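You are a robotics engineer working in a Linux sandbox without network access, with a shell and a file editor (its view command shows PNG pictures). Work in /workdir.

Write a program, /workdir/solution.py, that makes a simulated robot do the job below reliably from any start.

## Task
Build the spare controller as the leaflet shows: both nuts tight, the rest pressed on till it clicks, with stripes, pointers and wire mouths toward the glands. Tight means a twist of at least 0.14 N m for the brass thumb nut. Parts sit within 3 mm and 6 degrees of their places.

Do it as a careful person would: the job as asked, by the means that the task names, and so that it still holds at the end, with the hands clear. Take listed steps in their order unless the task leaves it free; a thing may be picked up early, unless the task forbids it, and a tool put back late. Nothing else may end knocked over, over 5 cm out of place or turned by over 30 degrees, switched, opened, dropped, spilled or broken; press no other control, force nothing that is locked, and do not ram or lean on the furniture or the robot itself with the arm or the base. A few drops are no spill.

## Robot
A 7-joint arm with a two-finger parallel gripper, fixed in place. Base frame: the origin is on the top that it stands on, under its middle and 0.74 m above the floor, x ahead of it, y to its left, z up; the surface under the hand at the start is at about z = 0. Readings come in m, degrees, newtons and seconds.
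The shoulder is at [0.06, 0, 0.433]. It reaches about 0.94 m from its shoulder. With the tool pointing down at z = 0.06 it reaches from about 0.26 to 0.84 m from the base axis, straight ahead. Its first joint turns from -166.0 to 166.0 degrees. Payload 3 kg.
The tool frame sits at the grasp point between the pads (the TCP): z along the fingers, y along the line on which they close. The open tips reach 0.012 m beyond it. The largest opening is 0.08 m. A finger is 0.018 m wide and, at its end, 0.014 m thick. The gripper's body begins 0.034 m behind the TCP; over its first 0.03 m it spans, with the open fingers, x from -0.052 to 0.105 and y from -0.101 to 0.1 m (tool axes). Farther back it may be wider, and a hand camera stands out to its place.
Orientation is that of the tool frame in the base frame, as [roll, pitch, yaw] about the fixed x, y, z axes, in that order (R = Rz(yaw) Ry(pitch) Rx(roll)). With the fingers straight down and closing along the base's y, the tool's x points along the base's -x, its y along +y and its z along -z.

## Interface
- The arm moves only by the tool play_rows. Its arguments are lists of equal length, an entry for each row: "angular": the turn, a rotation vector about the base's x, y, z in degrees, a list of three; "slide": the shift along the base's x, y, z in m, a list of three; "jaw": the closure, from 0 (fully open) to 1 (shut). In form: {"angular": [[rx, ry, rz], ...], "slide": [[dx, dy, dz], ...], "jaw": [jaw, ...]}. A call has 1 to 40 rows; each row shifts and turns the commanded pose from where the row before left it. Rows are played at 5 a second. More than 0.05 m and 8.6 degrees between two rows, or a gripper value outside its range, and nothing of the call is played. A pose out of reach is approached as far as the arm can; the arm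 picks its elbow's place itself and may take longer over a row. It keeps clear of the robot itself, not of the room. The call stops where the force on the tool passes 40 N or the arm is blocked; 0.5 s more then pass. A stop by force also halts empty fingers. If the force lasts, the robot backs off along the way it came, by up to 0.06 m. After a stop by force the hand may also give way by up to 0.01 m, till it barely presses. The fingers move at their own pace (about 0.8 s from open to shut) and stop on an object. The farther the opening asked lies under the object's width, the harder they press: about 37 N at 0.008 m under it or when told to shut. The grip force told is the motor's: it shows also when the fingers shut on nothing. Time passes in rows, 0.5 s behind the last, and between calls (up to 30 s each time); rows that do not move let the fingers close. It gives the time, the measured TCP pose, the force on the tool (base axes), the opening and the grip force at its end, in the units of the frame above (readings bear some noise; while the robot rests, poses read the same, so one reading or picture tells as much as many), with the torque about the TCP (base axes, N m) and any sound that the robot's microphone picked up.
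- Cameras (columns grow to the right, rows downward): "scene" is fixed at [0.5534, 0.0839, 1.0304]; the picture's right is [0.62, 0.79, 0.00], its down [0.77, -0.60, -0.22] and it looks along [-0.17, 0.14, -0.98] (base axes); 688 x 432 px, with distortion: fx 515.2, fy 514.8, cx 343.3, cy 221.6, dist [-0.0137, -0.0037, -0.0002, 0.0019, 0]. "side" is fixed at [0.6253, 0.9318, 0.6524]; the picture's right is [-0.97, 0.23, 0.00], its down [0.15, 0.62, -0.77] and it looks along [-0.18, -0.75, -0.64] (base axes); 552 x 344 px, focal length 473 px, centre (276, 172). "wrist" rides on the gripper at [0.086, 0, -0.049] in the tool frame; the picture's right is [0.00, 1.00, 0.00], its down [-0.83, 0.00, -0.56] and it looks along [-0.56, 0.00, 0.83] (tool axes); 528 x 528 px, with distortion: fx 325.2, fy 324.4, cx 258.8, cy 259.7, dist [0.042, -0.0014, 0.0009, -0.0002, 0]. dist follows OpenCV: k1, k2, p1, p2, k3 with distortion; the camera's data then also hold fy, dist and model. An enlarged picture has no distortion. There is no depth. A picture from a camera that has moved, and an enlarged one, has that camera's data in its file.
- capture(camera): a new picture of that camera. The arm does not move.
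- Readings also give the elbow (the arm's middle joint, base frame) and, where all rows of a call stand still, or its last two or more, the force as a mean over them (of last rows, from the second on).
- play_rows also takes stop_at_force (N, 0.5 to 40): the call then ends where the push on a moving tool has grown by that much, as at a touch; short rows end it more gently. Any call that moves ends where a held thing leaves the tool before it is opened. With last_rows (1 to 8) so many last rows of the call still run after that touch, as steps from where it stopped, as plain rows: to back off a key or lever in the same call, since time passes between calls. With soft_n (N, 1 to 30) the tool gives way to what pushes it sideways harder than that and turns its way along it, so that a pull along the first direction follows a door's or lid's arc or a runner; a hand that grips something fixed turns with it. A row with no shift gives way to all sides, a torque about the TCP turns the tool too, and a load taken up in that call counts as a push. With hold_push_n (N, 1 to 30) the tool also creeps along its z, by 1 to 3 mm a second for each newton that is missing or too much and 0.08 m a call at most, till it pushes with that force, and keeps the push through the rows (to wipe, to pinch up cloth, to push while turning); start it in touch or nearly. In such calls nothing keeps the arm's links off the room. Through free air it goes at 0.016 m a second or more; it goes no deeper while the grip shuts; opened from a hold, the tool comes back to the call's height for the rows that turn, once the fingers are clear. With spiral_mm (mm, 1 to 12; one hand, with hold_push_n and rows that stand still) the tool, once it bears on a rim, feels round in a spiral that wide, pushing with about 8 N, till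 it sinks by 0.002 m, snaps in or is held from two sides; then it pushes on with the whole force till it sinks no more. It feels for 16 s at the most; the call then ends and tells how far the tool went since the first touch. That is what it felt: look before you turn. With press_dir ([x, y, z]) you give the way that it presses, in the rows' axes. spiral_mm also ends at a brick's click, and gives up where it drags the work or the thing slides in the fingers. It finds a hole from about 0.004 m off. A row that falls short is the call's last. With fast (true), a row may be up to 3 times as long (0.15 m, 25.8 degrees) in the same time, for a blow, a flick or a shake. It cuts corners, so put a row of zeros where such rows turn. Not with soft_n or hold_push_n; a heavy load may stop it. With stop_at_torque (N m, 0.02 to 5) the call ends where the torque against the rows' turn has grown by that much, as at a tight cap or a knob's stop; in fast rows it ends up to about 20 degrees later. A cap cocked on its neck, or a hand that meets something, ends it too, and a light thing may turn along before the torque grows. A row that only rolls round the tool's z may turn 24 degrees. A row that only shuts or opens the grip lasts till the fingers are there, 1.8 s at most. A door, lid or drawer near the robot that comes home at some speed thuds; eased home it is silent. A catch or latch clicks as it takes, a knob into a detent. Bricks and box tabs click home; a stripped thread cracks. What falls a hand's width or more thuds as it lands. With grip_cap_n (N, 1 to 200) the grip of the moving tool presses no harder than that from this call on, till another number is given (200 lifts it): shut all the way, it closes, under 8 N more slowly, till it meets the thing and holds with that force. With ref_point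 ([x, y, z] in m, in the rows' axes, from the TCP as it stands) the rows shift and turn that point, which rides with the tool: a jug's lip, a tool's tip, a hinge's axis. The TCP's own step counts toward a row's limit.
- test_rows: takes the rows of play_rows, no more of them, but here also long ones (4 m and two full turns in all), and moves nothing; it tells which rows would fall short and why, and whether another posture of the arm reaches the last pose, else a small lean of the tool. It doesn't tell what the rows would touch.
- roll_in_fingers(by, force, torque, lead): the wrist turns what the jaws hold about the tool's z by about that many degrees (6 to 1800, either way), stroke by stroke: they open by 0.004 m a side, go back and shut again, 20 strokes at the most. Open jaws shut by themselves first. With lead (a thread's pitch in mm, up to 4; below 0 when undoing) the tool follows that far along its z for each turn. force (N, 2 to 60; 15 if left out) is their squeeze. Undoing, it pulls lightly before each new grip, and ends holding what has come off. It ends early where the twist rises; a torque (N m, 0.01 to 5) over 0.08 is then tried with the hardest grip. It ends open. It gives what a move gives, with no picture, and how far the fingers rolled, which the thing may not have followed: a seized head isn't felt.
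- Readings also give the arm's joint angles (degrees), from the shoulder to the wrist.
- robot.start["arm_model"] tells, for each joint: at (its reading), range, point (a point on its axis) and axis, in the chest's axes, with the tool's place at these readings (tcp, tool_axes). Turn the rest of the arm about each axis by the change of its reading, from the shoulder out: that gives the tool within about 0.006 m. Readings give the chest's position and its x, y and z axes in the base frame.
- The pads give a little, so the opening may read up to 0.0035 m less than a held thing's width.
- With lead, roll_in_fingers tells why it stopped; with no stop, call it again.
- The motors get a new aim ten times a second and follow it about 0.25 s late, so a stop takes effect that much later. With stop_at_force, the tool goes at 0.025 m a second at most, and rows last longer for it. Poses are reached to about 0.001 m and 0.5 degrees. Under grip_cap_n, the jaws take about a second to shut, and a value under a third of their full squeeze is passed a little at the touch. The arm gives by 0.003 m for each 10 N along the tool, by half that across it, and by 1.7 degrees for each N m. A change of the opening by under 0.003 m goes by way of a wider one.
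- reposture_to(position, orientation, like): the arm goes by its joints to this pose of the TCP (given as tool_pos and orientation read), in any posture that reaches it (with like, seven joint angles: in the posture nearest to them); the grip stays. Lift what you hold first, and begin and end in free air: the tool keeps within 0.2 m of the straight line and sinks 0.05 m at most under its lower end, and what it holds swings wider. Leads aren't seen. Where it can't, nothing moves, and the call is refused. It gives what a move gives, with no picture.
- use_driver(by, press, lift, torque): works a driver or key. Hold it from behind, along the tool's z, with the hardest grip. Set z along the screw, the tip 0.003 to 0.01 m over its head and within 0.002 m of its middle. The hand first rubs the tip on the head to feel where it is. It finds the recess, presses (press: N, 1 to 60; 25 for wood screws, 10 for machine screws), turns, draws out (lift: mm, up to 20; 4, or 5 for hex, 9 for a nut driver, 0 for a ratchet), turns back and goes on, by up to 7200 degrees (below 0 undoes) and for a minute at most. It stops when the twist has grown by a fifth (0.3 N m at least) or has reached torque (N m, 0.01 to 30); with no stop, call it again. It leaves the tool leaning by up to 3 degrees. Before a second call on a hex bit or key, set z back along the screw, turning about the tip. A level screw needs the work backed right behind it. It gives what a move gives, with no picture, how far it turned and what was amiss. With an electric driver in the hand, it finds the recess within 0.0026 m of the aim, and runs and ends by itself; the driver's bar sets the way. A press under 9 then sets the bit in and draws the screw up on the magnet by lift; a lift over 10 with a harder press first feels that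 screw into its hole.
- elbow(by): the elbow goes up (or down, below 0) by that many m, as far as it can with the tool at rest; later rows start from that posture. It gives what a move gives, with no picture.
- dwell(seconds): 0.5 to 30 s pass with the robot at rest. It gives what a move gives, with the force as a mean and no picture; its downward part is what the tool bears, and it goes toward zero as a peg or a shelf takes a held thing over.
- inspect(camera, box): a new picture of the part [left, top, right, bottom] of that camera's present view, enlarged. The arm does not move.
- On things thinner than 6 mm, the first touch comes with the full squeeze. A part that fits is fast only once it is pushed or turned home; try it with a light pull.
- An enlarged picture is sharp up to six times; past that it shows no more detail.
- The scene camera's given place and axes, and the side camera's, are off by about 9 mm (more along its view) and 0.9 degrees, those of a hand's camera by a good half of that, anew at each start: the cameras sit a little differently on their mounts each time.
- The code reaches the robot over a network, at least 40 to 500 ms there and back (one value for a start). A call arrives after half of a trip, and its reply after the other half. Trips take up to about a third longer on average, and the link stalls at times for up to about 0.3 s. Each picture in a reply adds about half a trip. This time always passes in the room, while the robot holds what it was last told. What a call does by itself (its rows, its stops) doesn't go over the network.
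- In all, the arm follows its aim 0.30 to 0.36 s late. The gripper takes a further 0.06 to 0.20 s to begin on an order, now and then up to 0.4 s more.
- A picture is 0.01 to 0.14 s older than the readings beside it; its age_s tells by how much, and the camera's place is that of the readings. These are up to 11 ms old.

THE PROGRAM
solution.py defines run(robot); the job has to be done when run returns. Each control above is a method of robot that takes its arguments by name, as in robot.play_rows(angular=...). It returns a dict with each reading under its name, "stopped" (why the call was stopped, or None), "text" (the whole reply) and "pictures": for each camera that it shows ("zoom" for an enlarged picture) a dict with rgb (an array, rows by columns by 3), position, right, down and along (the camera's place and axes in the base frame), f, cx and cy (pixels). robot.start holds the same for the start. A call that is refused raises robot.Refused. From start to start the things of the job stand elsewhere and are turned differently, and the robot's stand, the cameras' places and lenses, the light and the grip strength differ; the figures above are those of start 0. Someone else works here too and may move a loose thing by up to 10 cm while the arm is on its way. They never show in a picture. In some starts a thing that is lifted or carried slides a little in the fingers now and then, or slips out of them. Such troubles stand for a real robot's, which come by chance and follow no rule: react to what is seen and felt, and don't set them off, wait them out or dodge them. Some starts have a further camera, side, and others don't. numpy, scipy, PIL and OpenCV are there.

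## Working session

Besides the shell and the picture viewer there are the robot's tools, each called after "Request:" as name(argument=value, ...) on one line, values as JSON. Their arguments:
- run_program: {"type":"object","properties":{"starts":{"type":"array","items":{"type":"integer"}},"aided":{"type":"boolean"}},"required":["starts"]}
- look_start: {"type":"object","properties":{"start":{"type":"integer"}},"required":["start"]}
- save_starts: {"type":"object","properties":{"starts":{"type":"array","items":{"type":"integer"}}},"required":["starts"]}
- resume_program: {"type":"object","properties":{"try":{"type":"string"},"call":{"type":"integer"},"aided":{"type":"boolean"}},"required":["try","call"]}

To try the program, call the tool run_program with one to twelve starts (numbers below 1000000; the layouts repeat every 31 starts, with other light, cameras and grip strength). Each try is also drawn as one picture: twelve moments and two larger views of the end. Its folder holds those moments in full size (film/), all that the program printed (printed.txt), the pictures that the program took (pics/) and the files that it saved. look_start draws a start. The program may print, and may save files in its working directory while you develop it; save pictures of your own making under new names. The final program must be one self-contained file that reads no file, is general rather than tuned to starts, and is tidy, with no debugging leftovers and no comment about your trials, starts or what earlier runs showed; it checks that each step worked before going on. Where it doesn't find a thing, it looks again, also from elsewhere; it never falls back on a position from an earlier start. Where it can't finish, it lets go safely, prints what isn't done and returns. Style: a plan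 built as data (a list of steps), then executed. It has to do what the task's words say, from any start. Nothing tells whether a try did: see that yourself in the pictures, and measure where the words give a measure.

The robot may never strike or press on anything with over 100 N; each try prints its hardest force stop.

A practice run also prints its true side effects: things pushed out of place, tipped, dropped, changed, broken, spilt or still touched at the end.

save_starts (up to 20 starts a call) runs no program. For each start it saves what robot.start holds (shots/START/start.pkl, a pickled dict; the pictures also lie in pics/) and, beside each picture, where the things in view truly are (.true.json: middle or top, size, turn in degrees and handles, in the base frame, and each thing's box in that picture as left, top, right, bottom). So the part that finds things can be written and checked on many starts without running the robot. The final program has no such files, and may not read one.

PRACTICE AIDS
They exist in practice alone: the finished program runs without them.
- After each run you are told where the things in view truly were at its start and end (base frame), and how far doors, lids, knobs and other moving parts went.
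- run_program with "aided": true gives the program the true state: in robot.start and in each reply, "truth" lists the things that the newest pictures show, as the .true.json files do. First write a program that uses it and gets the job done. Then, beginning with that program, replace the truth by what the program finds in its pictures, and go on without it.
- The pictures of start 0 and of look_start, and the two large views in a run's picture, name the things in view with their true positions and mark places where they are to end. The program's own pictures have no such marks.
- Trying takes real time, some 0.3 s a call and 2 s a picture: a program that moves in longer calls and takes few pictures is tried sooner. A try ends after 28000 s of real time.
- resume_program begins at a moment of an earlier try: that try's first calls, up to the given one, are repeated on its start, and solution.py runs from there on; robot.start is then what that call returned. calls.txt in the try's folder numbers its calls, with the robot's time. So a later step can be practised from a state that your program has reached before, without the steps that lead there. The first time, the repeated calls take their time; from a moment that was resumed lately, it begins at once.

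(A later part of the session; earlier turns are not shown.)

```bash
cd /workdir; cat src/06_arm.py src/07_colour.py
```

```text
# ---------------------------------------------------------------- moving

class Trouble(Exception):
    """A step went otherwise than planned."""


class Arm:
    """The robot's controls, in mm and poses. Its load is the Hold on what it carries, if anything."""

    TUCKED = np.array([0, -17, 0, 152, 0, 45, 0])  # a posture high over the middle of the table
    TUCKS = np.array([0, 1, 1, 1, 1, 1, 0])
    STILL = np.zeros((1, 6))

    def __init__(self, robot):
        self.robot, self.kinematics, self.load, self.sounds = robot, Kinematics(robot.start), None, ""
        self.note(robot.start)
        self.aim, self.jaw, self.lens = self.pose, 0.0, robot.start["pictures"]["wrist"]
        self.mount = inverse(self.pose) @ camera_pose(self.lens)

    def note(self, reply):
        self.reply, self.pose = reply, pose_of(reply)
        self.joints = np.asarray(reply["joint angles"], float)
        self.opening = 1000 * reply["gripper_width"]
        self.sounds += " ".join(line for line in reply["text"].splitlines() if line.startswith("heard"))
        if self.load and self.opening < self.load.width - 4.5:
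            raise Trouble(f"the {self.load.kind.name} is no longer in the fingers")
        return reply

    def play(self, twists, **options):
        """Play rows; tell whether they ran to their end."""
        twists = np.asarray(twists, float)
        for rows in np.array_split(twists, np.ceil(len(twists) / 40)):
            reply = self.robot.play_rows(angular=rows[:, 3:].tolist(), slide=(rows[:, :3] / 1000).tolist(),
                                         jaw=[self.jaw] * len(rows), **options)
            self.aim = pose_of(reply) if reply["stopped"] else functools.reduce(nudged, rows, self.aim)
            if self.note(reply)["stopped"]:
                return False
        return True

    def glide(self, *goals, step=45.0, bend=8.0, rest=0, **options):
        """Move straight through the goals, by that many mm and degrees a row at most, then rest some rows."""
        twists = []
        for start, goal in zip((self.aim, *goals), goals):
            distance, turned = gap(start, goal)
            count = int(np.ceil(max(distance / step, turned / bend, 1)))
            twists += [twist_between(start, goal) / count] * count
        return self.play(np.r_[twists, self.STILL.repeat(rest, 0)], **options)

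    def rise(self, by, **options):
        return self.glide(shift(0, 0, by) @ self.aim, **options)

    def settle(self, goal):
        """Make up for what the hand falls beside a goal nearby; later moves keep that allowance."""
        for _ in range(2):
            error = twist_between(self.pose, goal)
            if np.linalg.norm(error[:2]) < 0.8 and abs(error[2]) < 1.5 and np.linalg.norm(error[3:]) < 0.7:
                break
            if not self.glide(nudged(self.aim, 0.6 * error), step=10, bend=3, rest=1):
                raise Trouble("the hand can't get to its place")
        self.aim = nudged(self.pose, twist_between(self.pose, goal) * min(1, 1.5 / (gap(self.pose, goal)[0] + 1e-6)))

    def feel(self, goal, force, step):
        """Move to a goal or until something is touched; tell how far above the goal the hand ends."""
        self.glide(goal, step=step, bend=2, rest=1, stop_at_force=force)
        return self.pose[2, 3] - goal[2, 3]

    def grip(self, opening, force=200):
        self.jaw = float(np.clip(1 - opening / 80, 0, 1))
        self.play(self.STILL, grip_cap_n=force)

    def points(self):
        """Points all over the hand and its load."""
        load = [apply(self.load.pose, self.load.kind.shape.edges.points[::6])] if self.load else []
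        return np.concatenate([hand_points(self.opening), *load])

    def in_view(self):
        """The fingers and the load, placed in the tool's frame."""
        fingers = [(FINGER, turn(Z * side) @ shift(0, self.opening / 2, 0)) for side in (0, 180)]
        return fingers + ([(self.load.kind.shape, self.load.pose)] if self.load else [])

    def sweep(self, corners):
        """The tool's poses, about a row apart, along a path through these postures."""
        legs = [np.linspace(a, b, 2 + int(np.abs(b - a).max() / 1.5))[1:] for a, b in zip(corners, corners[1:])]
        poses = self.kinematics.forward(np.concatenate([[corners[0]], *legs]))[0]
        turns = Rotation.from_matrix(poses[1:, :3, :3] @ poses[:-1, :3, :3].transpose(0, 2, 1)).magnitude()
        rows = np.maximum(np.linalg.norm(np.diff(poses[:, :3, 3], axis=0), axis=1) / 30, np.degrees(turns) / 5.5)
        return poses[np.r_[False, np.diff(np.floor(np.r_[0, np.cumsum(rows)])) > 0]]

    def route(self, goal, joints, terrain):
        """The clearest way to a goal, from the direct one to the one with the arm tucked up at both ends."""
        points, routes = self.points(), []
        for out, back in sorted(itertools.product((0, 0.08, 0.2, 0.45, 0.7, 1), repeat=2), key=sum):
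            over = [end + share * self.TUCKS * (self.TUCKED - end) for end, share in ((self.joints, out), (joints, back))]
            poses = np.r_[self.sweep([self.joints, *over, joints]), [goal]]
            risk = terrain.sunk(poses, points, 10).sum()
            routes.append((risk + out + back, poses))
            if not risk:
                break
        return min(routes, key=lambda route: route[0])[1]

    def raise_elbow(self):
        try:
            self.note(self.robot.elbow(by=0.3))
        except self.robot.Refused:
            pass

    def travel(self, goal, terrain):
        """Go through free air to a goal."""
        joints = self.kinematics.solve([goal])[0][0]
        for _ in range(3):
            arrived = self.glide(*self.route(goal, joints, terrain), rest=2)
            if not arrived and "force" in self.reply["stopped"]:
                raise Trouble("the hand met something on its way")
            if not arrived or np.abs(self.joints - joints).max() > 30:
                self.raise_elbow()
            if arrived:
                return
        raise Trouble("the arm can't get there")


# ---------------------------------------------------------------- colours and the search for poses

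# How each paint looks beside the table's wood, in logarithms of (red / green, green / blue, lightness):
# the two ends of its range, its spread in hue and in lightness, and its share of a picture.
PAINTS = {
    "wood": ((0.025, 0.045, 0.1), (-0.03, -0.06, -0.3), 0.022, 0.2, 0.6),
    "paper": ((-0.03, -0.04, 0.1), (-0.06, -0.08, 0.1), 0.02, 0.3, 0.06),
    "pale": ((-0.14, -0.12, 0.2), (-0.125, -0.125, -0.2), 0.02, 0.2, 0.12),
    "grey": ((-0.09, -0.18, 0.1), (-0.085, -0.16, -0.15), 0.02, 0.2, 0.04),
    "black": ((-0.09, -0.15, -0.9), (-0.08, -0.15, -0.45), 0.03, 0.15, 0.01),
    "white": ((-0.085, -0.14, 0.4), (-0.085, -0.14, 0.8), 0.03, 0.2, 0.005),
    "steel": ((-0.09, -0.14, 0.4), (-0.02, -0.04, -0.05), 0.04, 0.25, 0.005),
    "blue": ((-0.45, -0.42, -0.1), (-0.19, -0.26, -0.1), 0.04, 0.4, 0.03),
    "green": ((-0.62, 0.19, 0.0), (-0.28, 0.0, 0.0), 0.04, 0.45, 0.005),
    "yellow": ((0.02, 1.0, 0.2), (-0.03, 0.4, 0.2), 0.05, 0.45, 0.003),
    "brass": ((0.14, 0.5, 0.0), (0.1, 0.22, 0.0), 0.04, 0.45, 0.003),
    "orange": ((0.43, 0.53, 0.0), (0.27, 0.1, 0.0), 0.04, 0.45, 0.003),
}
CHANNEL = {paint: channel for channel, paint in enumerate([*PAINTS, "not wood", "any", "shown"])}
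TONE_LOW, TONE_STEP, TONE_COUNTS = np.array([-0.9, -0.7, -1.6]), np.array([0.01, 0.0125, 0.1]), (160, 180, 30)
ODDS = 50  # log odds are kept as whole numbers, that many to the unit


def tones(rgb):
    red, green, blue = np.moveaxis(np.log(rgb + np.float32(4)), -1, 0)
    return np.stack([red - green, green - blue, (red + green + blue) / 3], -1)


def wood_hue(views):
    """The commonest warm hue in these views."""
    hues = np.concatenate([tones(view.blurred(2))[view.usable > 0][::7, :2] for view in views])
    warm = hues[hues.sum(1) > np.percentile(hues.sum(1), 55)]
    hue = np.median(warm, 0)
    for _ in range(5):
        hue = hues[np.linalg.norm(hues - hue, axis=1) < 0.05].mean(0)
    return hue


@functools.cache
def odds_table():
    """For each step of tone, the log odds of each channel."""
    table = np.zeros((*TONE_COUNTS, len(CHANNEL)), np.int8)
    for sheet, red in zip(table, range(TONE_COUNTS[0])):
        tone, densities = np.dstack([np.full(TONE_COUNTS[1:], red), *np.indices(TONE_COUNTS[1:])]) * TONE_STEP + TONE_LOW, []
        for one, other, hue_spread, light_spread, _ in PAINTS.values():
            spread = np.array([hue_spread, hue_spread, light_spread])
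            off, span = (tone - one) / spread, np.subtract(other, one) / spread
            off -= np.clip(off @ span / (span @ span), 0, 1)[..., None] * span
            volume = 15.7 * spread.prod() * (1 + np.linalg.norm(span) / 2.5)
            densities.append((1 + (off ** 2).sum(2) / 12) ** -7.5 / volume)
        overall = np.dstack(densities) @ [paint[-1] for paint in PAINTS.values()] + 0.02
        odds = np.minimum(np.log(np.dstack(densities) / overall[..., None] + 0.1), 2.3)
        sheet[:] = np.round(ODDS * np.dstack([odds, np.minimum(-0.7 - odds[..., 0], 1.2), 0 * overall, overall > 0]))
    return table


def judge_paints(view, wood, scale):
    """Give each pixel the log odds of each paint; scale is the pixels for each mm of what is looked at."""
    image = view.blurred(0.7)
    tone = tones(image)
    coarse = cv2.resize(40 * tone[..., 2], None, fx=0.25 / scale, fy=0.25 / scale, interpolation=cv2.INTER_AREA)
    around = cv2.medianBlur(np.pad(coarse.astype(np.uint8), 8, "reflect"), 17)[8:-8, 8:-8].astype(np.float32)
    tone[..., 2] -= cv2.resize(around, tuple(view.size)) / 40
    steps = np.clip((tone - np.r_[wood, 0] - TONE_LOW) / TONE_STEP + 0.5, 0, np.subtract(TONE_COUNTS, 1)).astype(int)
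    odds = odds_table()[steps[..., 0], steps[..., 1], steps[..., 2]]
    glare = (image > 247).any(2)
    odds[glare, :len(PAINTS)] = np.maximum(odds[glare, :len(PAINTS)], 0)
    odds[glare, CHANNEL["black"]], odds[glare, CHANNEL["not wood"]] = -ODDS, 0
    odds[view.usable == 0] = 0
    view.paint_odds, view.range = odds, view.focus / scale


def paint_scores(skin, poses, views, others=()):
    """How well the views' colours bear out a shape at each pose, for each of its samples.

    What the others (placed shapes) hide from a view doesn't count."""
    poses = np.asarray(poses)
    scores = np.zeros((len(poses), len(skin.points)), np.float32)
    points = np.float32(np.c_[skin.points, np.ones(len(skin.points))].T)
    for view in views:
        eyes = np.einsum("nji,nj->ni", poses[:, :3, :3], view.eye - poses[:, :3, 3])
        facing = np.maximum(0, np.float32(unit(eyes - skin.points.mean(0))) @ skin.normals.T)
        for (shape, place), n in itertools.product(others, range(len(poses))):
            back, front = inverse(place), np.flatnonzero(facing[n])
            lifted = apply(back @ poses[n], skin.points[front] + 0.2 * skin.normals[front])
            facing[n, front] *= ~shape.hides(lifted, apply(back, view.eye))
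        cameras = np.float32(view.lens @ (inverse(view.pose) @ poses)[:, :3]).transpose(1, 0, 2)
        across, down, depth = (cameras.reshape(-1, 4) @ points).reshape(3, len(poses), -1)
        near = 1 / np.maximum(depth, 1)
        columns, rows = (np.clip(one * near + 0.5, 0, int(most) - 1).astype(np.int32) for one, most in zip((across, down), view.size))
        odds = view.paint_odds.take((rows * int(view.size[0]) + columns) * len(CHANNEL) + skin.channels)
        scores += facing * np.minimum(np.float32(view.range) * near, 1.3) ** 2 * odds
    return scores * (skin.area / ODDS / max(1, len(views)))


@functools.cache
def painted_skin(shape, count):
    """About that many samples on a shape's faces, each with its paint's channel."""
    area = len(shape.skin(3.0).points) * 9.0 / count
    skin = shape.skin(float(np.sqrt(area)))
    return SimpleNamespace(points=skin.points.astype(np.float32), normals=skin.normals.astype(np.float32),
                           channels=np.int32([CHANNEL[paint] for paint in skin.paints]), area=area)


def likeness(shape, pose, views, others=()):
    """For each paint of a placed shape, its mean log odds over what the views show of it."""
    skin, others = painted_skin(shape, 3000), [(shape, pose), *others]
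    plain = SimpleNamespace(**{**vars(skin), "channels": np.full_like(skin.channels, CHANNEL["shown"])})
    scores, shown = (np.bincount(skin.channels, paint_scores(one, [pose], views, others)[0], len(CHANNEL)) for one in (skin, plain))
    return dict(zip(CHANNEL, scores / (shown + 10)))


def jiggled(poses, middle, twists):
    """Each pose shifted, and turned about the shape's middle, by its twist."""
    moved = poses.copy()
    moved[:, :3, :3] = Rotation.from_rotvec(twists[:, 3:], degrees=True).as_matrix() @ poses[:, :3, :3]
    moved[:, :3, 3] += twists[:, :3] + (poses[:, :3, :3] - moved[:, :3, :3]) @ middle
    return moved


def climb(shape, poses, views, spread, keep, count=400, rounds=10, tries=12):
    """Move the best of these poses to where the colours bear them out most; best first."""
    skin, chance = painted_skin(shape, count), np.random.default_rng(0)
    scores = paint_scores(skin, poses, views).sum(1)
    for kept, size in zip(np.geomspace(*keep, rounds).round().astype(int), np.geomspace(1, 0.2, rounds)):
        best = np.argsort(-scores)[:kept]
        poses, scores = poses[best], scores[best]
        twists = chance.normal(size=(len(poses), tries, 6)) * spread * size
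        twists[:, 0] = 0
        moved = jiggled(poses.repeat(tries, 0), shape.middle, twists.reshape(-1, 6))
        results = paint_scores(skin, moved, views).sum(1).reshape(-1, tries)
        poses, scores = moved[results.argmax(1) + tries * np.arange(len(poses))], results.max(1)
    best = np.argsort(-scores)
    return poses[best], scores[best]


def peaks(views, paint, middle, reach, levels, width, least):
    """Places within reach of the middle where the views agree on a patch of that paint; best first."""
    step = width / 4
    corner, cells = np.asarray(middle[:2]) - reach, int(2 * reach / step) + 1
    sums = np.zeros((len(levels), cells, cells, 2), np.float32)
    for view in views:
        box = (2 * round(0.35 * width * view.focus / view.range) + 1,) * 2
        odds = cv2.blur(cv2.blur(np.maximum(view.paint_odds[..., CHANNEL[paint]] / np.float32(ODDS), -1), box), box)
        image = np.dstack([odds * view.usable, view.usable]).astype(np.float32)
        for total, level in zip(sums, levels):
            grid = view.lens @ view.pose[:3, :3].T @ np.c_[X * step, Y * step, np.r_[corner, level] - view.eye]
            total += cv2.warpPerspective(image, grid, (cells, cells), flags=cv2.INTER_LINEAR | cv2.WARP_INVERSE_MAP)
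    strengths = (sums[..., 0] - 0.5) / (sums[..., 1] + 0.5)
    strength = cv2.GaussianBlur(strengths.max(0), (0, 0), 0.7)
    rows, columns = np.nonzero((strength == cv2.dilate(strength, np.ones((7, 7)))) & (strength > least))
    found = [(strength[r, c], np.r_[corner + (c * step, r * step), levels[strengths[:, r, c].argmax()]])
             for r, c in zip(rows, columns)]
    return sorted(found, key=lambda peak: -peak[0])


@functools.cache
def with_surround(kind):
    """A flat thing's shape on a patch of bare table."""
    shape = kind.shape
    patches = [oblong(*shape.middle[:2], *(shape.high - shape.low)[:2] + wider) for wider in (24, 0)]
    return Shape(shape.solids + [mark(patches[0], 0.1, "wood"), mark(patches[1], 0.12, "any")])


LEVEL = np.array([1, 1, 0, 0, 0, 1])  # the ways in which a thing can move on the table


def find_flat(kind, views, places):
    """The best pose, flat on the table near one of these places, and its edges' support."""
    shape, middle, guesses, fits = with_surround(kind), kind.centre * (1, 1, 0), [], []
    for place in places:
        showing = sorted((view for view in views if view.shows(place)), key=lambda view: -view.scale(place))[:6]
        poses = np.array([flat(*place[:2], yaw) @ shift(-middle) for yaw in range(0, 360, 15)])
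        poses, scores = climb(shape, poses, showing, 14 * LEVEL, (12, 1), 700)
        guesses.append((scores[0], poses[0], showing))
    for _, guess, showing in sorted(guesses, key=lambda guess: -guess[0]):
        if len(fits) < 4 and all(gap(guess, pose)[0] > 30 for pose, _ in fits):
            ways = []
            for pose in (guess, guess @ shift(middle) @ turn(Z * 180) @ shift(-middle)):
                pose = climb(shape, pose[None], showing, 5 * LEVEL, (1, 1), 2500, 8, 20)[0][0]
                pose, support = fit_edges(kind.shape, pose, showing, (5, 3, 2, 1.5), 5 * LEVEL + 1e-3)
                paints = likeness(kind.shape, pose, showing)
                ways.append((sum(paints.values()) + 10 * support.mean(), pose, support.mean() * (paints[kind.paint] > 0)))
            fits.append(max(ways, key=lambda way: way[0])[1:])
    return max(fits, key=lambda fit: fit[1], default=(None, 0.0))


def find_leaflet(views, case):
    """The pose of the leaflet that stands behind the case."""
    around = [mark(oblong(0, 20, 480, 100), 0.1, "wood"), mark(oblong(0, 40, 422, 80), 0.12, "any")]
    poses = np.array([case @ flat(x, y, yaw) for x in range(-100, 161, 40) for y in range(110, 221, 15) for yaw in (-8, 0, 8)])
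    pose = climb(Shape(LEAFLET.shape.solids + around), poses, views, np.array([8, 8, 0, 0, 0, 2]), (12, 2), 2500)[0][0]
    fits = [fit_edges(LEAFLET.shape, pose @ shift(x, 0, 0), views, (10, 6, 3), 10 * LEVEL + 1e-3) for x in (-28, -14, 0, 14, 28)]
    return max(fits, key=lambda fit: fit[1].mean())[0]


def calibrate(pose, views, nominal):
    """The case's pose and the camera's mount that make these views of the case agree."""
    corners, spread = CASE_BLOCK.corners, np.array([5, 5, 5, 0, 0, 1])
    seen = [apply(climb(CASE_BLOCK, pose[None], [view], spread, (1, 1), 5000, 16, 24)[0][0], corners) for view in views]
    wanted = [(view.project(points), view.shows(points) / view.scale(pose[:3, 3])) for view, points in zip(views, seen)]

    def misses(twists):
        for view in views:
            view.pose = view.tool @ nudged(nominal, twists[6:])
        points = apply(nudged(pose, twists[:6] * LEVEL), corners)
        errors = [(view.project(points) - pixels) * weights[:, None] for view, (pixels, weights) in zip(views, wanted)]
        return np.r_[np.ravel(errors), twists / np.r_[[20] * 6, 2, 2, 2, 0.2, 0.2, 0.2]]

    twists = least_squares(misses, np.zeros(12), loss="soft_l1").x
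    misses(twists)
    pose, mount = nudged(pose, twists[:6] * LEVEL), nudged(nominal, twists[6:])
    return fit_mount(CASE.shape, pose, views, mount, nominal, (2.2, 1.8, 1.4, 1, 0.7), 10 * LEVEL + 1e-3)


CUBE_TURNS = np.array([turn(rotvec) for rotvec in Rotation.create_group("O").as_rotvec(degrees=True)])
ROUND_TURNS = np.array([turn(X * flip) @ turn(Z * spin) for flip in (0, 180) for spin in range(0, 360, 5)])
FACE_TURNS = np.array([turn(Z * yaw) @ cube for yaw in range(0, 90, 15) for cube in CUBE_TURNS])
ANY_TURNS = np.array([turn(rotvec) for rotvec in Rotation.random(500, 0).as_rotvec(degrees=True)])


def unlikeness(kind, a, b):
    """The least angle between two poses of a part, allowing for its symmetry."""
    if not kind.alike:
        return angle(a[:3, 2], b[:3, 2])
    return min(gap(a @ turn(Z * spin), b)[1] for spin in range(0, 360, kind.alike))


def distinct(kind, poses, count, apart=25):
    chosen = []
    for pose in poses:
        if len(chosen) < count and all(unlikeness(kind, pose, other) > apart for other in chosen):
            chosen.append(pose)
    return chosen


def guess_part(kind, views, place, ground):
    """Poses near a place that the colours bear out, resting on the ground or any way up, and the best score."""
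    shape, spread = kind.shape, np.array([2.5, 2.5, 2.5, 14, 14, 14])
    resting = shift(place) @ FACE_TURNS @ shift(-kind.centre)
    resting[:, 2, 3] += ground - carried(resting, shape.corners)[..., 2].min(1)
    resting, scores = climb(shape, resting, views, spread * LEVEL, (70, 12), 300, 9, 8)
    free = np.r_[resting, shift(place) @ ANY_TURNS @ shift(-kind.centre)]
    free, more = climb(shape, free, views, spread, (80, 6), 300, 14, 10)
    return distinct(kind, resting, 3), distinct(kind, free, 2), max(scores[0], more[0])


def settled(kind, pose):
    """The pose set exactly on a face or flank if it nearly lies so, and the ways it may then still move."""
    up = pose[2, :3]
    rests = [Z, -Z, unit(up * (1, 1, 0))] if kind.is_round else [*np.eye(3), *-np.eye(3)]
    rest = max(rests, key=lambda rest: rest @ up)
    if angle(rest, up) > 7:
        return None, None
    by = unit(np.cross(pose[:3, :3] @ rest, Z)) * angle(rest, up)
    rolls = kind.is_round and rest[2] == 0
    return jiggled(pose[None], kind.centre, np.r_[0, 0, 0, by][None])[0], (1, 1, 1, 10 if rolls else 1e-3, 1e-3, 10)


def judge_part(kind, views, pose, others, ground):
    """A part's pose refined on its edges, with how well it fits."""
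    shape = kind.shape
    fits = [(*fit_edges(shape, pose, views, (2, 1.3, 0.9), (2, 2, 2, 10, 10, 10), others=others), 1.0)]
    rest, spread = settled(kind, fits[0][0])
    if rest is not None and abs(apply(rest, shape.corners)[:, 2].min() - ground) < 2.5:
        axes = turn(Z * heading(rest[:3, 2]))[:3, :3]
        fits.append((*fit_edges(shape, rest, views, (1.3, 0.9), spread, axes, others), 1.3))
    pose, support, trust = max(fits, key=lambda fit: fit[1].mean() * fit[2])
    trust *= 0.6 if apply(pose, shape.corners)[:, 2].min() < ground - 3 else 1
    colour = paint_scores(painted_skin(shape, 5000), [pose], views, [(shape, pose), *others]).sum()
    worth = colour * np.sqrt(max(0.0, (support - 0.12).sum()) * shape.spacing / len(views) * trust)
    return SimpleNamespace(kind=kind, pose=pose, support=support.mean(), colour=colour, worth=worth)


def find_part(kinds, views, place, others, ground):
    """The best fits of parts of these kinds near a place; best first."""
    guesses, fits = {kind: guess_part(kind, views, place, ground) for kind in kinds}, []
    for kind, (resting, free, score) in guesses.items():
        if score > max(0, 0.8 * max(guess[2] for guess in guesses.values())):
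            first = [judge_part(kind, views, pose, others, ground) for pose in distinct(kind, resting + free, 5, 8)]
            best = max(first, key=lambda fit: fit.worth).pose
            turned = best @ shift(kind.centre) @ (ROUND_TURNS if kind.is_round else CUBE_TURNS) @ shift(-kind.centre)
            jitter = np.array([0.3, 0.3, 0.3, 1, 1, 1]) * (1 if kind.is_round else 3)
            turned = climb(kind.shape, turned, views, jitter, (24, 12), 2500, 3, 6)[0]
            fits += first + [judge_part(kind, views, pose, others, ground)
                             for pose in distinct(kind, [best, *turned], 4, 12)[1:]]
    for best in sorted(fits, key=lambda fit: -fit.worth)[:1]:
        longer = [(kind, (kind.size[0] - best.kind.size[0]) / 2) for kind in kinds if kind.size[1:] == best.kind.size[1:]]
        fits += [judge_part(kind, views, best.pose @ shift(side * by, 0, 0), others, ground)
                 for kind, by in longer if by for side in (-1, 1)]
    return sorted(fits, key=lambda fit: -fit.worth)


def find_stripe(pose, view):
    """A capacitor's pose spun to where a view shows the stripe on its top, if it shows it plainly."""
    spins = np.arange(0, 360, 2)
    rings = np.array([np.c_[circle(0, 0, diameter, len(spins)), np.full(len(spins), 33.9)] for diameter in (19.4, 20.2, 21)])
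    light = np.log(sample(view.blurred(0.7), view.project(apply(pose, rings))).mean(2).min(0) + 4)
    light = np.clip(light - np.median(light), 0, 0.4)
    window = (np.abs(spins - 180) < 26) - 0.5 * (np.abs(spins - 180) < 52)
    contrasts = np.array([np.roll(window, k - len(spins) // 2) @ light for k in range(len(spins))]) / 13
    return pose @ turn(Z * (spins[contrasts.argmax()] + 90)), contrasts.max()


def fit_hold(kind, guesses, view, fingers):
    """A held thing's pose in the tool's frame, found from these guesses, and its edges' support."""
    shape, fits = kind.shape, []
    moved = climb(shape, guesses.repeat(4, 0), [view], np.array([4, 0, 4, 0, 8, 0]), (24, 6), 2500)[0]
    for guess in [*distinct(kind, moved, 3, 10), *guesses]:
        axes = np.c_[np.cross(Y, guess[:3, 2]), Y, guess[:3, 2]]
        spread = (3, 0.2, 3, 0.3, 6, 2 if kind.is_round and kind.alike else 0.3)
        fits.append(fit_edges(shape, guess, [view], (2.5, 1.6, 1.0, 0.6), spread, axes, fingers))
    pose, support = max(fits, key=lambda fit: (fit[1] - 0.15).sum())
    return pose, support.mean()
```

```bash
cd /workdir; cat src/08_scene.py
```

```text
# ---------------------------------------------------------------- what is where

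class Thing:
    def __init__(self, kind, pose):
        self.kind, self.pose = kind, pose
        self.loose = kind in PARTS or kind in FLAT_THINGS

    @property
    def centre(self):
        return apply(self.pose, self.kind.centre)

    @property
    def placed(self):
        return self.kind.shape, self.pose


class Bench:
    """What wide views tell of the table: where it is, where it is bare, and how high unknown things may be."""

    STEP = 5

    def __init__(self, views, things):
        rows, columns = np.indices(np.array(Terrain.CELLS) // self.STEP)
        self.places = np.dstack([columns + 0.5, rows + 0.5, 0 * rows]) * self.STEP + np.r_[Terrain.CORNER, 0]
        verdicts = [self.verdict(view, things) for view in views]
        wooden, unknown = self.votes(views, verdicts, self.places)
        self.bare = (wooden >= 2) & (wooden > 2 * unknown)
        standing = self.opened(unknown > wooden, 3)
        self.top = cv2.blur(np.float32(wooden > unknown) - 1.5 * np.float32(standing), (51, 51)) > 0.02
        heights = 140 * np.float32(self.opened(standing, 6))  # shiny things mirror the wood and seem too low
        for level in range(10, 281, 10):
            heights[standing] = np.maximum(heights[standing], level)
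            wooden, unknown = self.votes(views, verdicts, self.places[standing] + Z * level)
            standing[standing] = unknown > wooden
        self.heights = cv2.resize(heights, Terrain.CELLS[::-1], interpolation=cv2.INTER_NEAREST)

    @staticmethod
    def opened(mask, size):
        return cv2.morphologyEx(np.uint8(mask), cv2.MORPH_OPEN, np.ones((size, size), np.uint8)) > 0

    @staticmethod
    def verdict(view, things):
        """For each pixel: 1 where it shows wood, -1 where it shows something unknown, else 0."""
        wooden = cv2.medianBlur(np.uint8(view.paint_odds[..., CHANNEL["wood"]] > -0.7 * ODDS), 5) > 0
        known = np.any([view.covered(thing.kind.shape.solids, thing.pose, 3) for thing in things], 0)
        return np.where(known, 0, np.where(wooden, 1, -1)) * view.usable

    @staticmethod
    def votes(views, verdicts, points):
        said = np.array([view.read(verdict, points) for view, verdict in zip(views, verdicts)])
        return (said > 0).sum(0), (said < 0).sum(0)

    def holds(self, point):
        column, row = ((point[:2] - Terrain.CORNER) // self.STEP).astype(int)
        return self.top[np.clip(row, 0, len(self.top) - 1), np.clip(column, 0, self.top.shape[1] - 1)]

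    def forget(self, point, radius):
        """What stands at that point has become known."""
        cv2.circle(self.heights, (point[:2] - Terrain.CORNER).astype(int).tolist(), int(radius), 0.0, -1)


class Scene:
    """The things on the table, as the hand's camera finds them."""

    LOOKS = np.array([pointing_down(side, tilt) for side in range(0, 360, 30) for tilt in (-20, 0, 20)]).repeat(4, 0)
    SIGHTS = np.tile([(0, -0.45), (0, 0.05), (0.45, -0.3), (-0.45, -0.3)], (36, 1))  # past the fingers
    LEVELS = np.arange(4, 50, 3)

    def __init__(self, arm):
        self.arm, self.mount, self.chance = arm, arm.mount, np.random.default_rng(0)
        self.things, self.wide = [Thing(PLATE, np.eye(4))], []
        self.wood = self.bench = self.case = None

    def of(self, *kinds):
        return [thing for thing in self.things if thing.kind in kinds]

    def loose(self, *kinds):
        return [thing for thing in self.of(*kinds) if thing.loose]

    def add(self, kind, pose):
        thing = Thing(kind, pose)
        self.things.append(thing)
        return thing

    def around(self, point, reach=70, but=None):
        """The placed shapes that may hide something near a point."""
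        return [thing.placed for thing in self.things if thing is not but
                and thing.kind.shape.distance(apply(inverse(thing.pose), [point]), reach)[0] < reach]

    def terrain(self, *without, ground=0.0):
        return Terrain([(thing.kind.bulk, thing.pose) for thing in self.things if thing not in without], ground)

    def airspace(self, floor):
        """The terrain with the unknown things in it, and nowhere lower than the floor."""
        return self.terrain(ground=np.maximum(self.bench.heights, floor) if self.bench else 275)

    def go(self, goal, floor=45):
        """Lift the hand clear of what is under it and take it to the goal."""
        arm = self.arm
        buried = self.terrain(ground=floor).depth(apply(arm.pose, arm.points()), 10)
        if buried > 2:
            arm.rise(min(buried + 3, 140), step=15)
        arm.travel(goal, self.airspace(floor))

    def picture(self, target=None, field=None, past_hand=True):
        """A view from where the hand is: all that it shows, or that many mm around the target."""
        arm, lens = self.arm, self.arm.lens
        if field is None:
            reply = arm.robot.capture(camera="wrist")
        else:
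            seen, size = apply(inverse(arm.pose @ self.mount), target), np.array(lens["rgb"].shape[1::-1])
            half = min(lens["f"] * field / 2 / seen[2], size.min() / 2 - 1)
            middle = np.clip((lens["cx"], lens["cy"]) + lens["f"] * seen[:2] / seen[2], half, size - 1 - half)
            reply = arm.robot.inspect(camera="wrist", box=np.r_[middle - half, middle + half].astype(int).tolist())
        picture = next(iter(reply["pictures"].values()))
        view = View(picture, camera_pose(picture) @ inverse(arm.mount), self.mount)
        for shape, pose in arm.in_view() if past_hand else ():
            view.usable[view.covered(shape.solids, view.tool @ pose, view.focus / 25)] = 0
        if target is not None:
            judge_paints(view, self.wood, view.scale(target))
        return view

    def look(self, target, count, distance, field=None, slant=35, spin=0):
        """Views of a place from that many sides; with spin, the hand is also turned between them."""
        arm, tools = self.arm, self.LOOKS.copy()
        room = max(0.78 - field / 2 / distance, 0) if field else 0.2
        sights = unit(np.c_[np.clip(self.SIGHTS, -room, room), np.ones(len(tools))])
        rays = np.einsum("nij,nj->ni", (tools @ self.mount)[:, :3, :3], sights)
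        tools[:, :3, 3] = target - rays * distance - tools[:, :3, :3] @ self.mount[:3, 3]
        joints, costs = arm.kinematics.solve(tools)
        costs += self.airspace(130).sunk(tools, arm.points(), 10)
        near = [part for part in self.of(*PARTS) if np.linalg.norm(part.centre - target) < 12]
        line = target - rays[:, None] * np.arange(8, distance, 3)[:, None]
        costs += np.minimum(self.terrain(*near).depth(line, 0), 15) / 3
        costs += np.abs(np.degrees(np.arccos(-rays[:, 2])) - slant) / 10 + 0.5 * self.chance.random(len(tools))
        views = []
        while len(views) < count and costs.min() < 40:
            best = (costs + np.minimum(np.abs(joints - arm.joints).max(1) / 30, 6)).argmin()
            apart = np.degrees(np.arccos(np.clip(rays @ rays[best], -1, 1)))
            costs += np.maximum(0, 1.65 * slant - apart) / 6 + spin * np.maximum(0, tools[:, :3, 0] @ tools[best, :3, 0])
            costs[best] = np.inf
            self.go(tools[best], 130)
            views.append(self.picture(target, field))
        return views

    def survey(self):
        """Wide views from high up, all round the arm's reach."""
        views, along = [], unit(np.array([110 + 60 * self.chance.random(), 0, -480]))
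        bearings = np.linspace(-87.5, 87.5, 8) + self.chance.uniform(-6, 6)
        for bearing in bearings[::1 if heading(self.arm.pose[:3, 3]) < 0 else -1]:
            right, camera = unit(np.cross(-Y * np.sign(bearing), along)), shift(400, 0, 480)
            camera[:3, :3] = np.c_[right, np.cross(along, right), along]
            self.go(turn(Z * bearing) @ camera @ inverse(self.mount))
            views.append(self.picture())
        self.wood = wood_hue(views) if self.wood is None else self.wood
        for view in views:
            judge_paints(view, self.wood, view.focus / 480)
        return views

    def survey_site(self):
        """Wide views of the table around the case."""
        targets = apply(self.case.pose, [(x, -60, 0) for x in (-300, -60, 180, 420)])
        targets = sorted(targets, key=lambda target: np.linalg.norm(target - self.arm.pose[:3, 3]))
        return [view for target in targets for view in self.look(target, 2, 450, slant=20)]

    def claim(self, views, things):
        """Keep what known things cover from being taken for something new."""
        for view, thing in itertools.product(views, things):
            solids, grown = thing.kind.shape.solids, view.focus / view.range
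            if thing.kind in (LEAFLET, PLATE):
                view.paint_odds[view.covered(solids, thing.pose)] = 0
            for paint in ("black", "green", "yellow", "brass", "orange", "grey"):
                own = [solid for solid in solids if solid.paint == paint or (solid.paint, paint) == ("any", "black")]
                if own:
                    odds = view.paint_odds[..., CHANNEL[paint]]
                    np.minimum(odds, -ODDS // 5, out=odds, where=view.covered(own, thing.pose, grown))

    def find_case(self):
        """Find the case and the leaflet, and from the case learn how the camera sits on the hand."""
        for _ in range(3):
            self.things, self.bench, self.wide = self.of(PLATE), None, self.survey()
            places = [place for _, place in peaks(self.wide, "pale", (300, 0), 700, [10], 80, 0.5)]
            pose, support = find_flat(CASE, self.wide, places[:12])
            if support < 0.05:
                continue
            self.case, leaflet = self.add(CASE, pose), self.add(LEAFLET, find_leaflet(self.wide, pose))
            self.wide += self.survey_site()
            self.bench = Bench(self.wide, self.things)
            close = self.look(self.case.centre, 4, 300, 300, spin=3)
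            showing = [view for view in self.wide if view.shows(pose[:3, 3])]
            pose, mount, support = calibrate(pose, close + showing[:4], self.arm.mount)
            if support > 0.12 and likeness(CASE.shape, pose, close)["black"] > 0:
                self.case.pose, self.mount, self.wide = pose, mount, self.wide + close
                for view in self.wide:
                    view.pose = view.tool @ mount
                leaflet.pose = find_leaflet(self.wide, pose)
                return
        raise Trouble("the case wasn't found")

    def find_lying(self, kind, views):
        """Add a flat thing that these views show on the table, if they do."""
        found = peaks(views, kind.paint, self.case.centre, 750, [4], FLAT_THINGS[kind], -0.3)
        pose, support = find_flat(kind, views, [place for _, place in found if self.bench.holds(place)][:8])
        if support > 0.16 and all(gap(pose, thing.pose)[0] > 40 for thing in self.of(*FLAT_THINGS)):
            self.claim(views, [self.add(kind, pose)])

    def study_flat(self, thing):
        """Look closely at a flat thing on the table and correct its pose."""
        pose, support = find_flat(thing.kind, self.look(thing.centre, 3, 270, 250), [thing.centre])
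        if support < 0.16:
            self.things.remove(thing)
            raise Trouble(f"the {thing.kind.name} isn't where it was", thing.centre)
        thing.pose = pose

    def study(self, place, paint):
        """Look closely at a place and add the loose part of that paint that lies there, if there is one."""
        views = self.look(place, 3, 250, 130)
        self.claim(views, self.things)
        found = peaks(views, paint, place, 36, self.LEVELS, 12, 0.3) if len(views) > 1 else []
        if not found:
            return None
        place = max(found, key=lambda peak: peak[0] - np.linalg.norm(peak[1][:2] - place[:2]) / 30)[1]
        ground = self.terrain().under(place + np.c_[circle(0, 0, 18, 12), np.zeros(12)], 0).min()
        others = self.around(place)
        fits = find_part([kind for kind in PARTS if kind.paint == paint], views, place, others, ground * (ground > 1))
        if not fits or fits[0].support < 0.2 or likeness(fits[0].kind.shape, fits[0].pose, views, others)[paint] < 0.5:
            return None
        part = Thing(fits[0].kind, fits[0].pose)
        if any(thing.kind.shape.distance(apply(inverse(thing.pose), [part.centre]))[0] < 2
               for thing in self.things if thing not in self.loose(*PARTS)):
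            return None
        twins = [thing for thing in self.loose(*PARTS) if np.linalg.norm(thing.centre - part.centre) < 8]
        self.things = [thing for thing in self.things if thing not in twins] + [part]
        self.bench.forget(part.centre, part.kind.shape.radius + 12)
        self.claim(self.wide, [part])
        return part

    def lacking(self):
        """The kinds of which fewer are known than there are."""
        known = [thing.kind for thing in self.things] + [self.arm.load and self.arm.load.kind]
        return [kind for kind in (*FLAT_THINGS, *PARTS) if known.count(kind) < PARTS.get(kind, 1)]

    def pursue(self, kind):
        """Study the likeliest places in the wide views until all parts of a kind are known."""
        misses = []
        while kind in self.lacking() and len(misses) < 4:
            found = peaks(self.wide, kind.paint, self.case.centre, 750, self.LEVELS[::3], 12, 0.1)
            found.sort(key=lambda peak: max(0, np.linalg.norm(peak[1] - self.case.centre) - 350) / 200 - peak[0])
            places = [place for _, place in found if self.bench.holds(place) and 150 < np.hypot(*place[:2]) < 960
                      and all(np.linalg.norm(place[:2] - missed[:2]) > 20 for missed in misses)]
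            if not places:
                break
            known = len(self.things)
            if not self.study(places[0], kind.paint) or len(self.things) == known:
                misses.append(places[0])

    def gather(self):
        """Add the things that are lacking, as far as the wide views show them."""
        self.claim(self.wide, self.things)
        for kind in self.lacking():
            if kind in FLAT_THINGS:
                self.find_lying(kind, self.wide)
        for kind in self.lacking():
            if kind in PARTS:
                self.pursue(kind)

    def renew(self, views):
        """Take new wide views: forget the loose things that they show to be gone, and find what is lacking."""
        for thing in self.loose(*PARTS, *FLAT_THINGS):
            showing = [view for view in views if view.shows(thing.centre)]
            paints = likeness(thing.kind.shape, thing.pose, showing, self.around(thing.centre, but=thing))
            if len(showing) > 1 and paints[thing.kind.paint] < 0.2:
                self.things.remove(thing)
        self.wide = views
        self.gather()

    def search(self, place):
        """Look again round a place, and then over the whole table as long as something is lacking."""
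        self.renew(self.look(place * (1, 1, 0), 4, 400, slant=25))
        if self.lacking():
            self.renew(self.survey() + self.survey_site())

    def take_stock(self):
        """Find the case, the board, the holders and the parts."""
        self.find_case()
        self.gather()
        if self.lacking():
            self.renew(self.survey() + self.survey_site())
        self.bench = Bench(self.wide, self.things)

    def confirm(self, thing):
        """Whether a view from where the hand is shows a thing as known; its pose follows by a few mm."""
        shape, others = thing.kind.shape, self.around(thing.centre, but=thing)
        view = self.picture(thing.centre, 2 * shape.radius + 25)
        pose, support = fit_edges(shape, thing.pose, [view], (2.5, 1.5, 1), np.array([1, 1, 1e-3, 1e-3, 1e-3, 2]), others=others)
        if support.mean() < 0.15 or likeness(shape, pose, [view], others)[thing.kind.paint] < 0.4:
            return False
        thing.pose = pose
        return True

    def measure_hold(self):
        """The load's pose in the fingers, as a view of it shows."""
        hold = self.arm.load
        kind, shape, fingers = hold.kind, hold.kind.shape, self.arm.in_view()[:2]
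        view = self.picture(apply(self.arm.pose @ hold.pose, shape.middle), 2 * shape.radius + 20, past_hand=False)
        view.pose = self.mount
        return fit_hold(kind, hold.pose, view, fingers)
```

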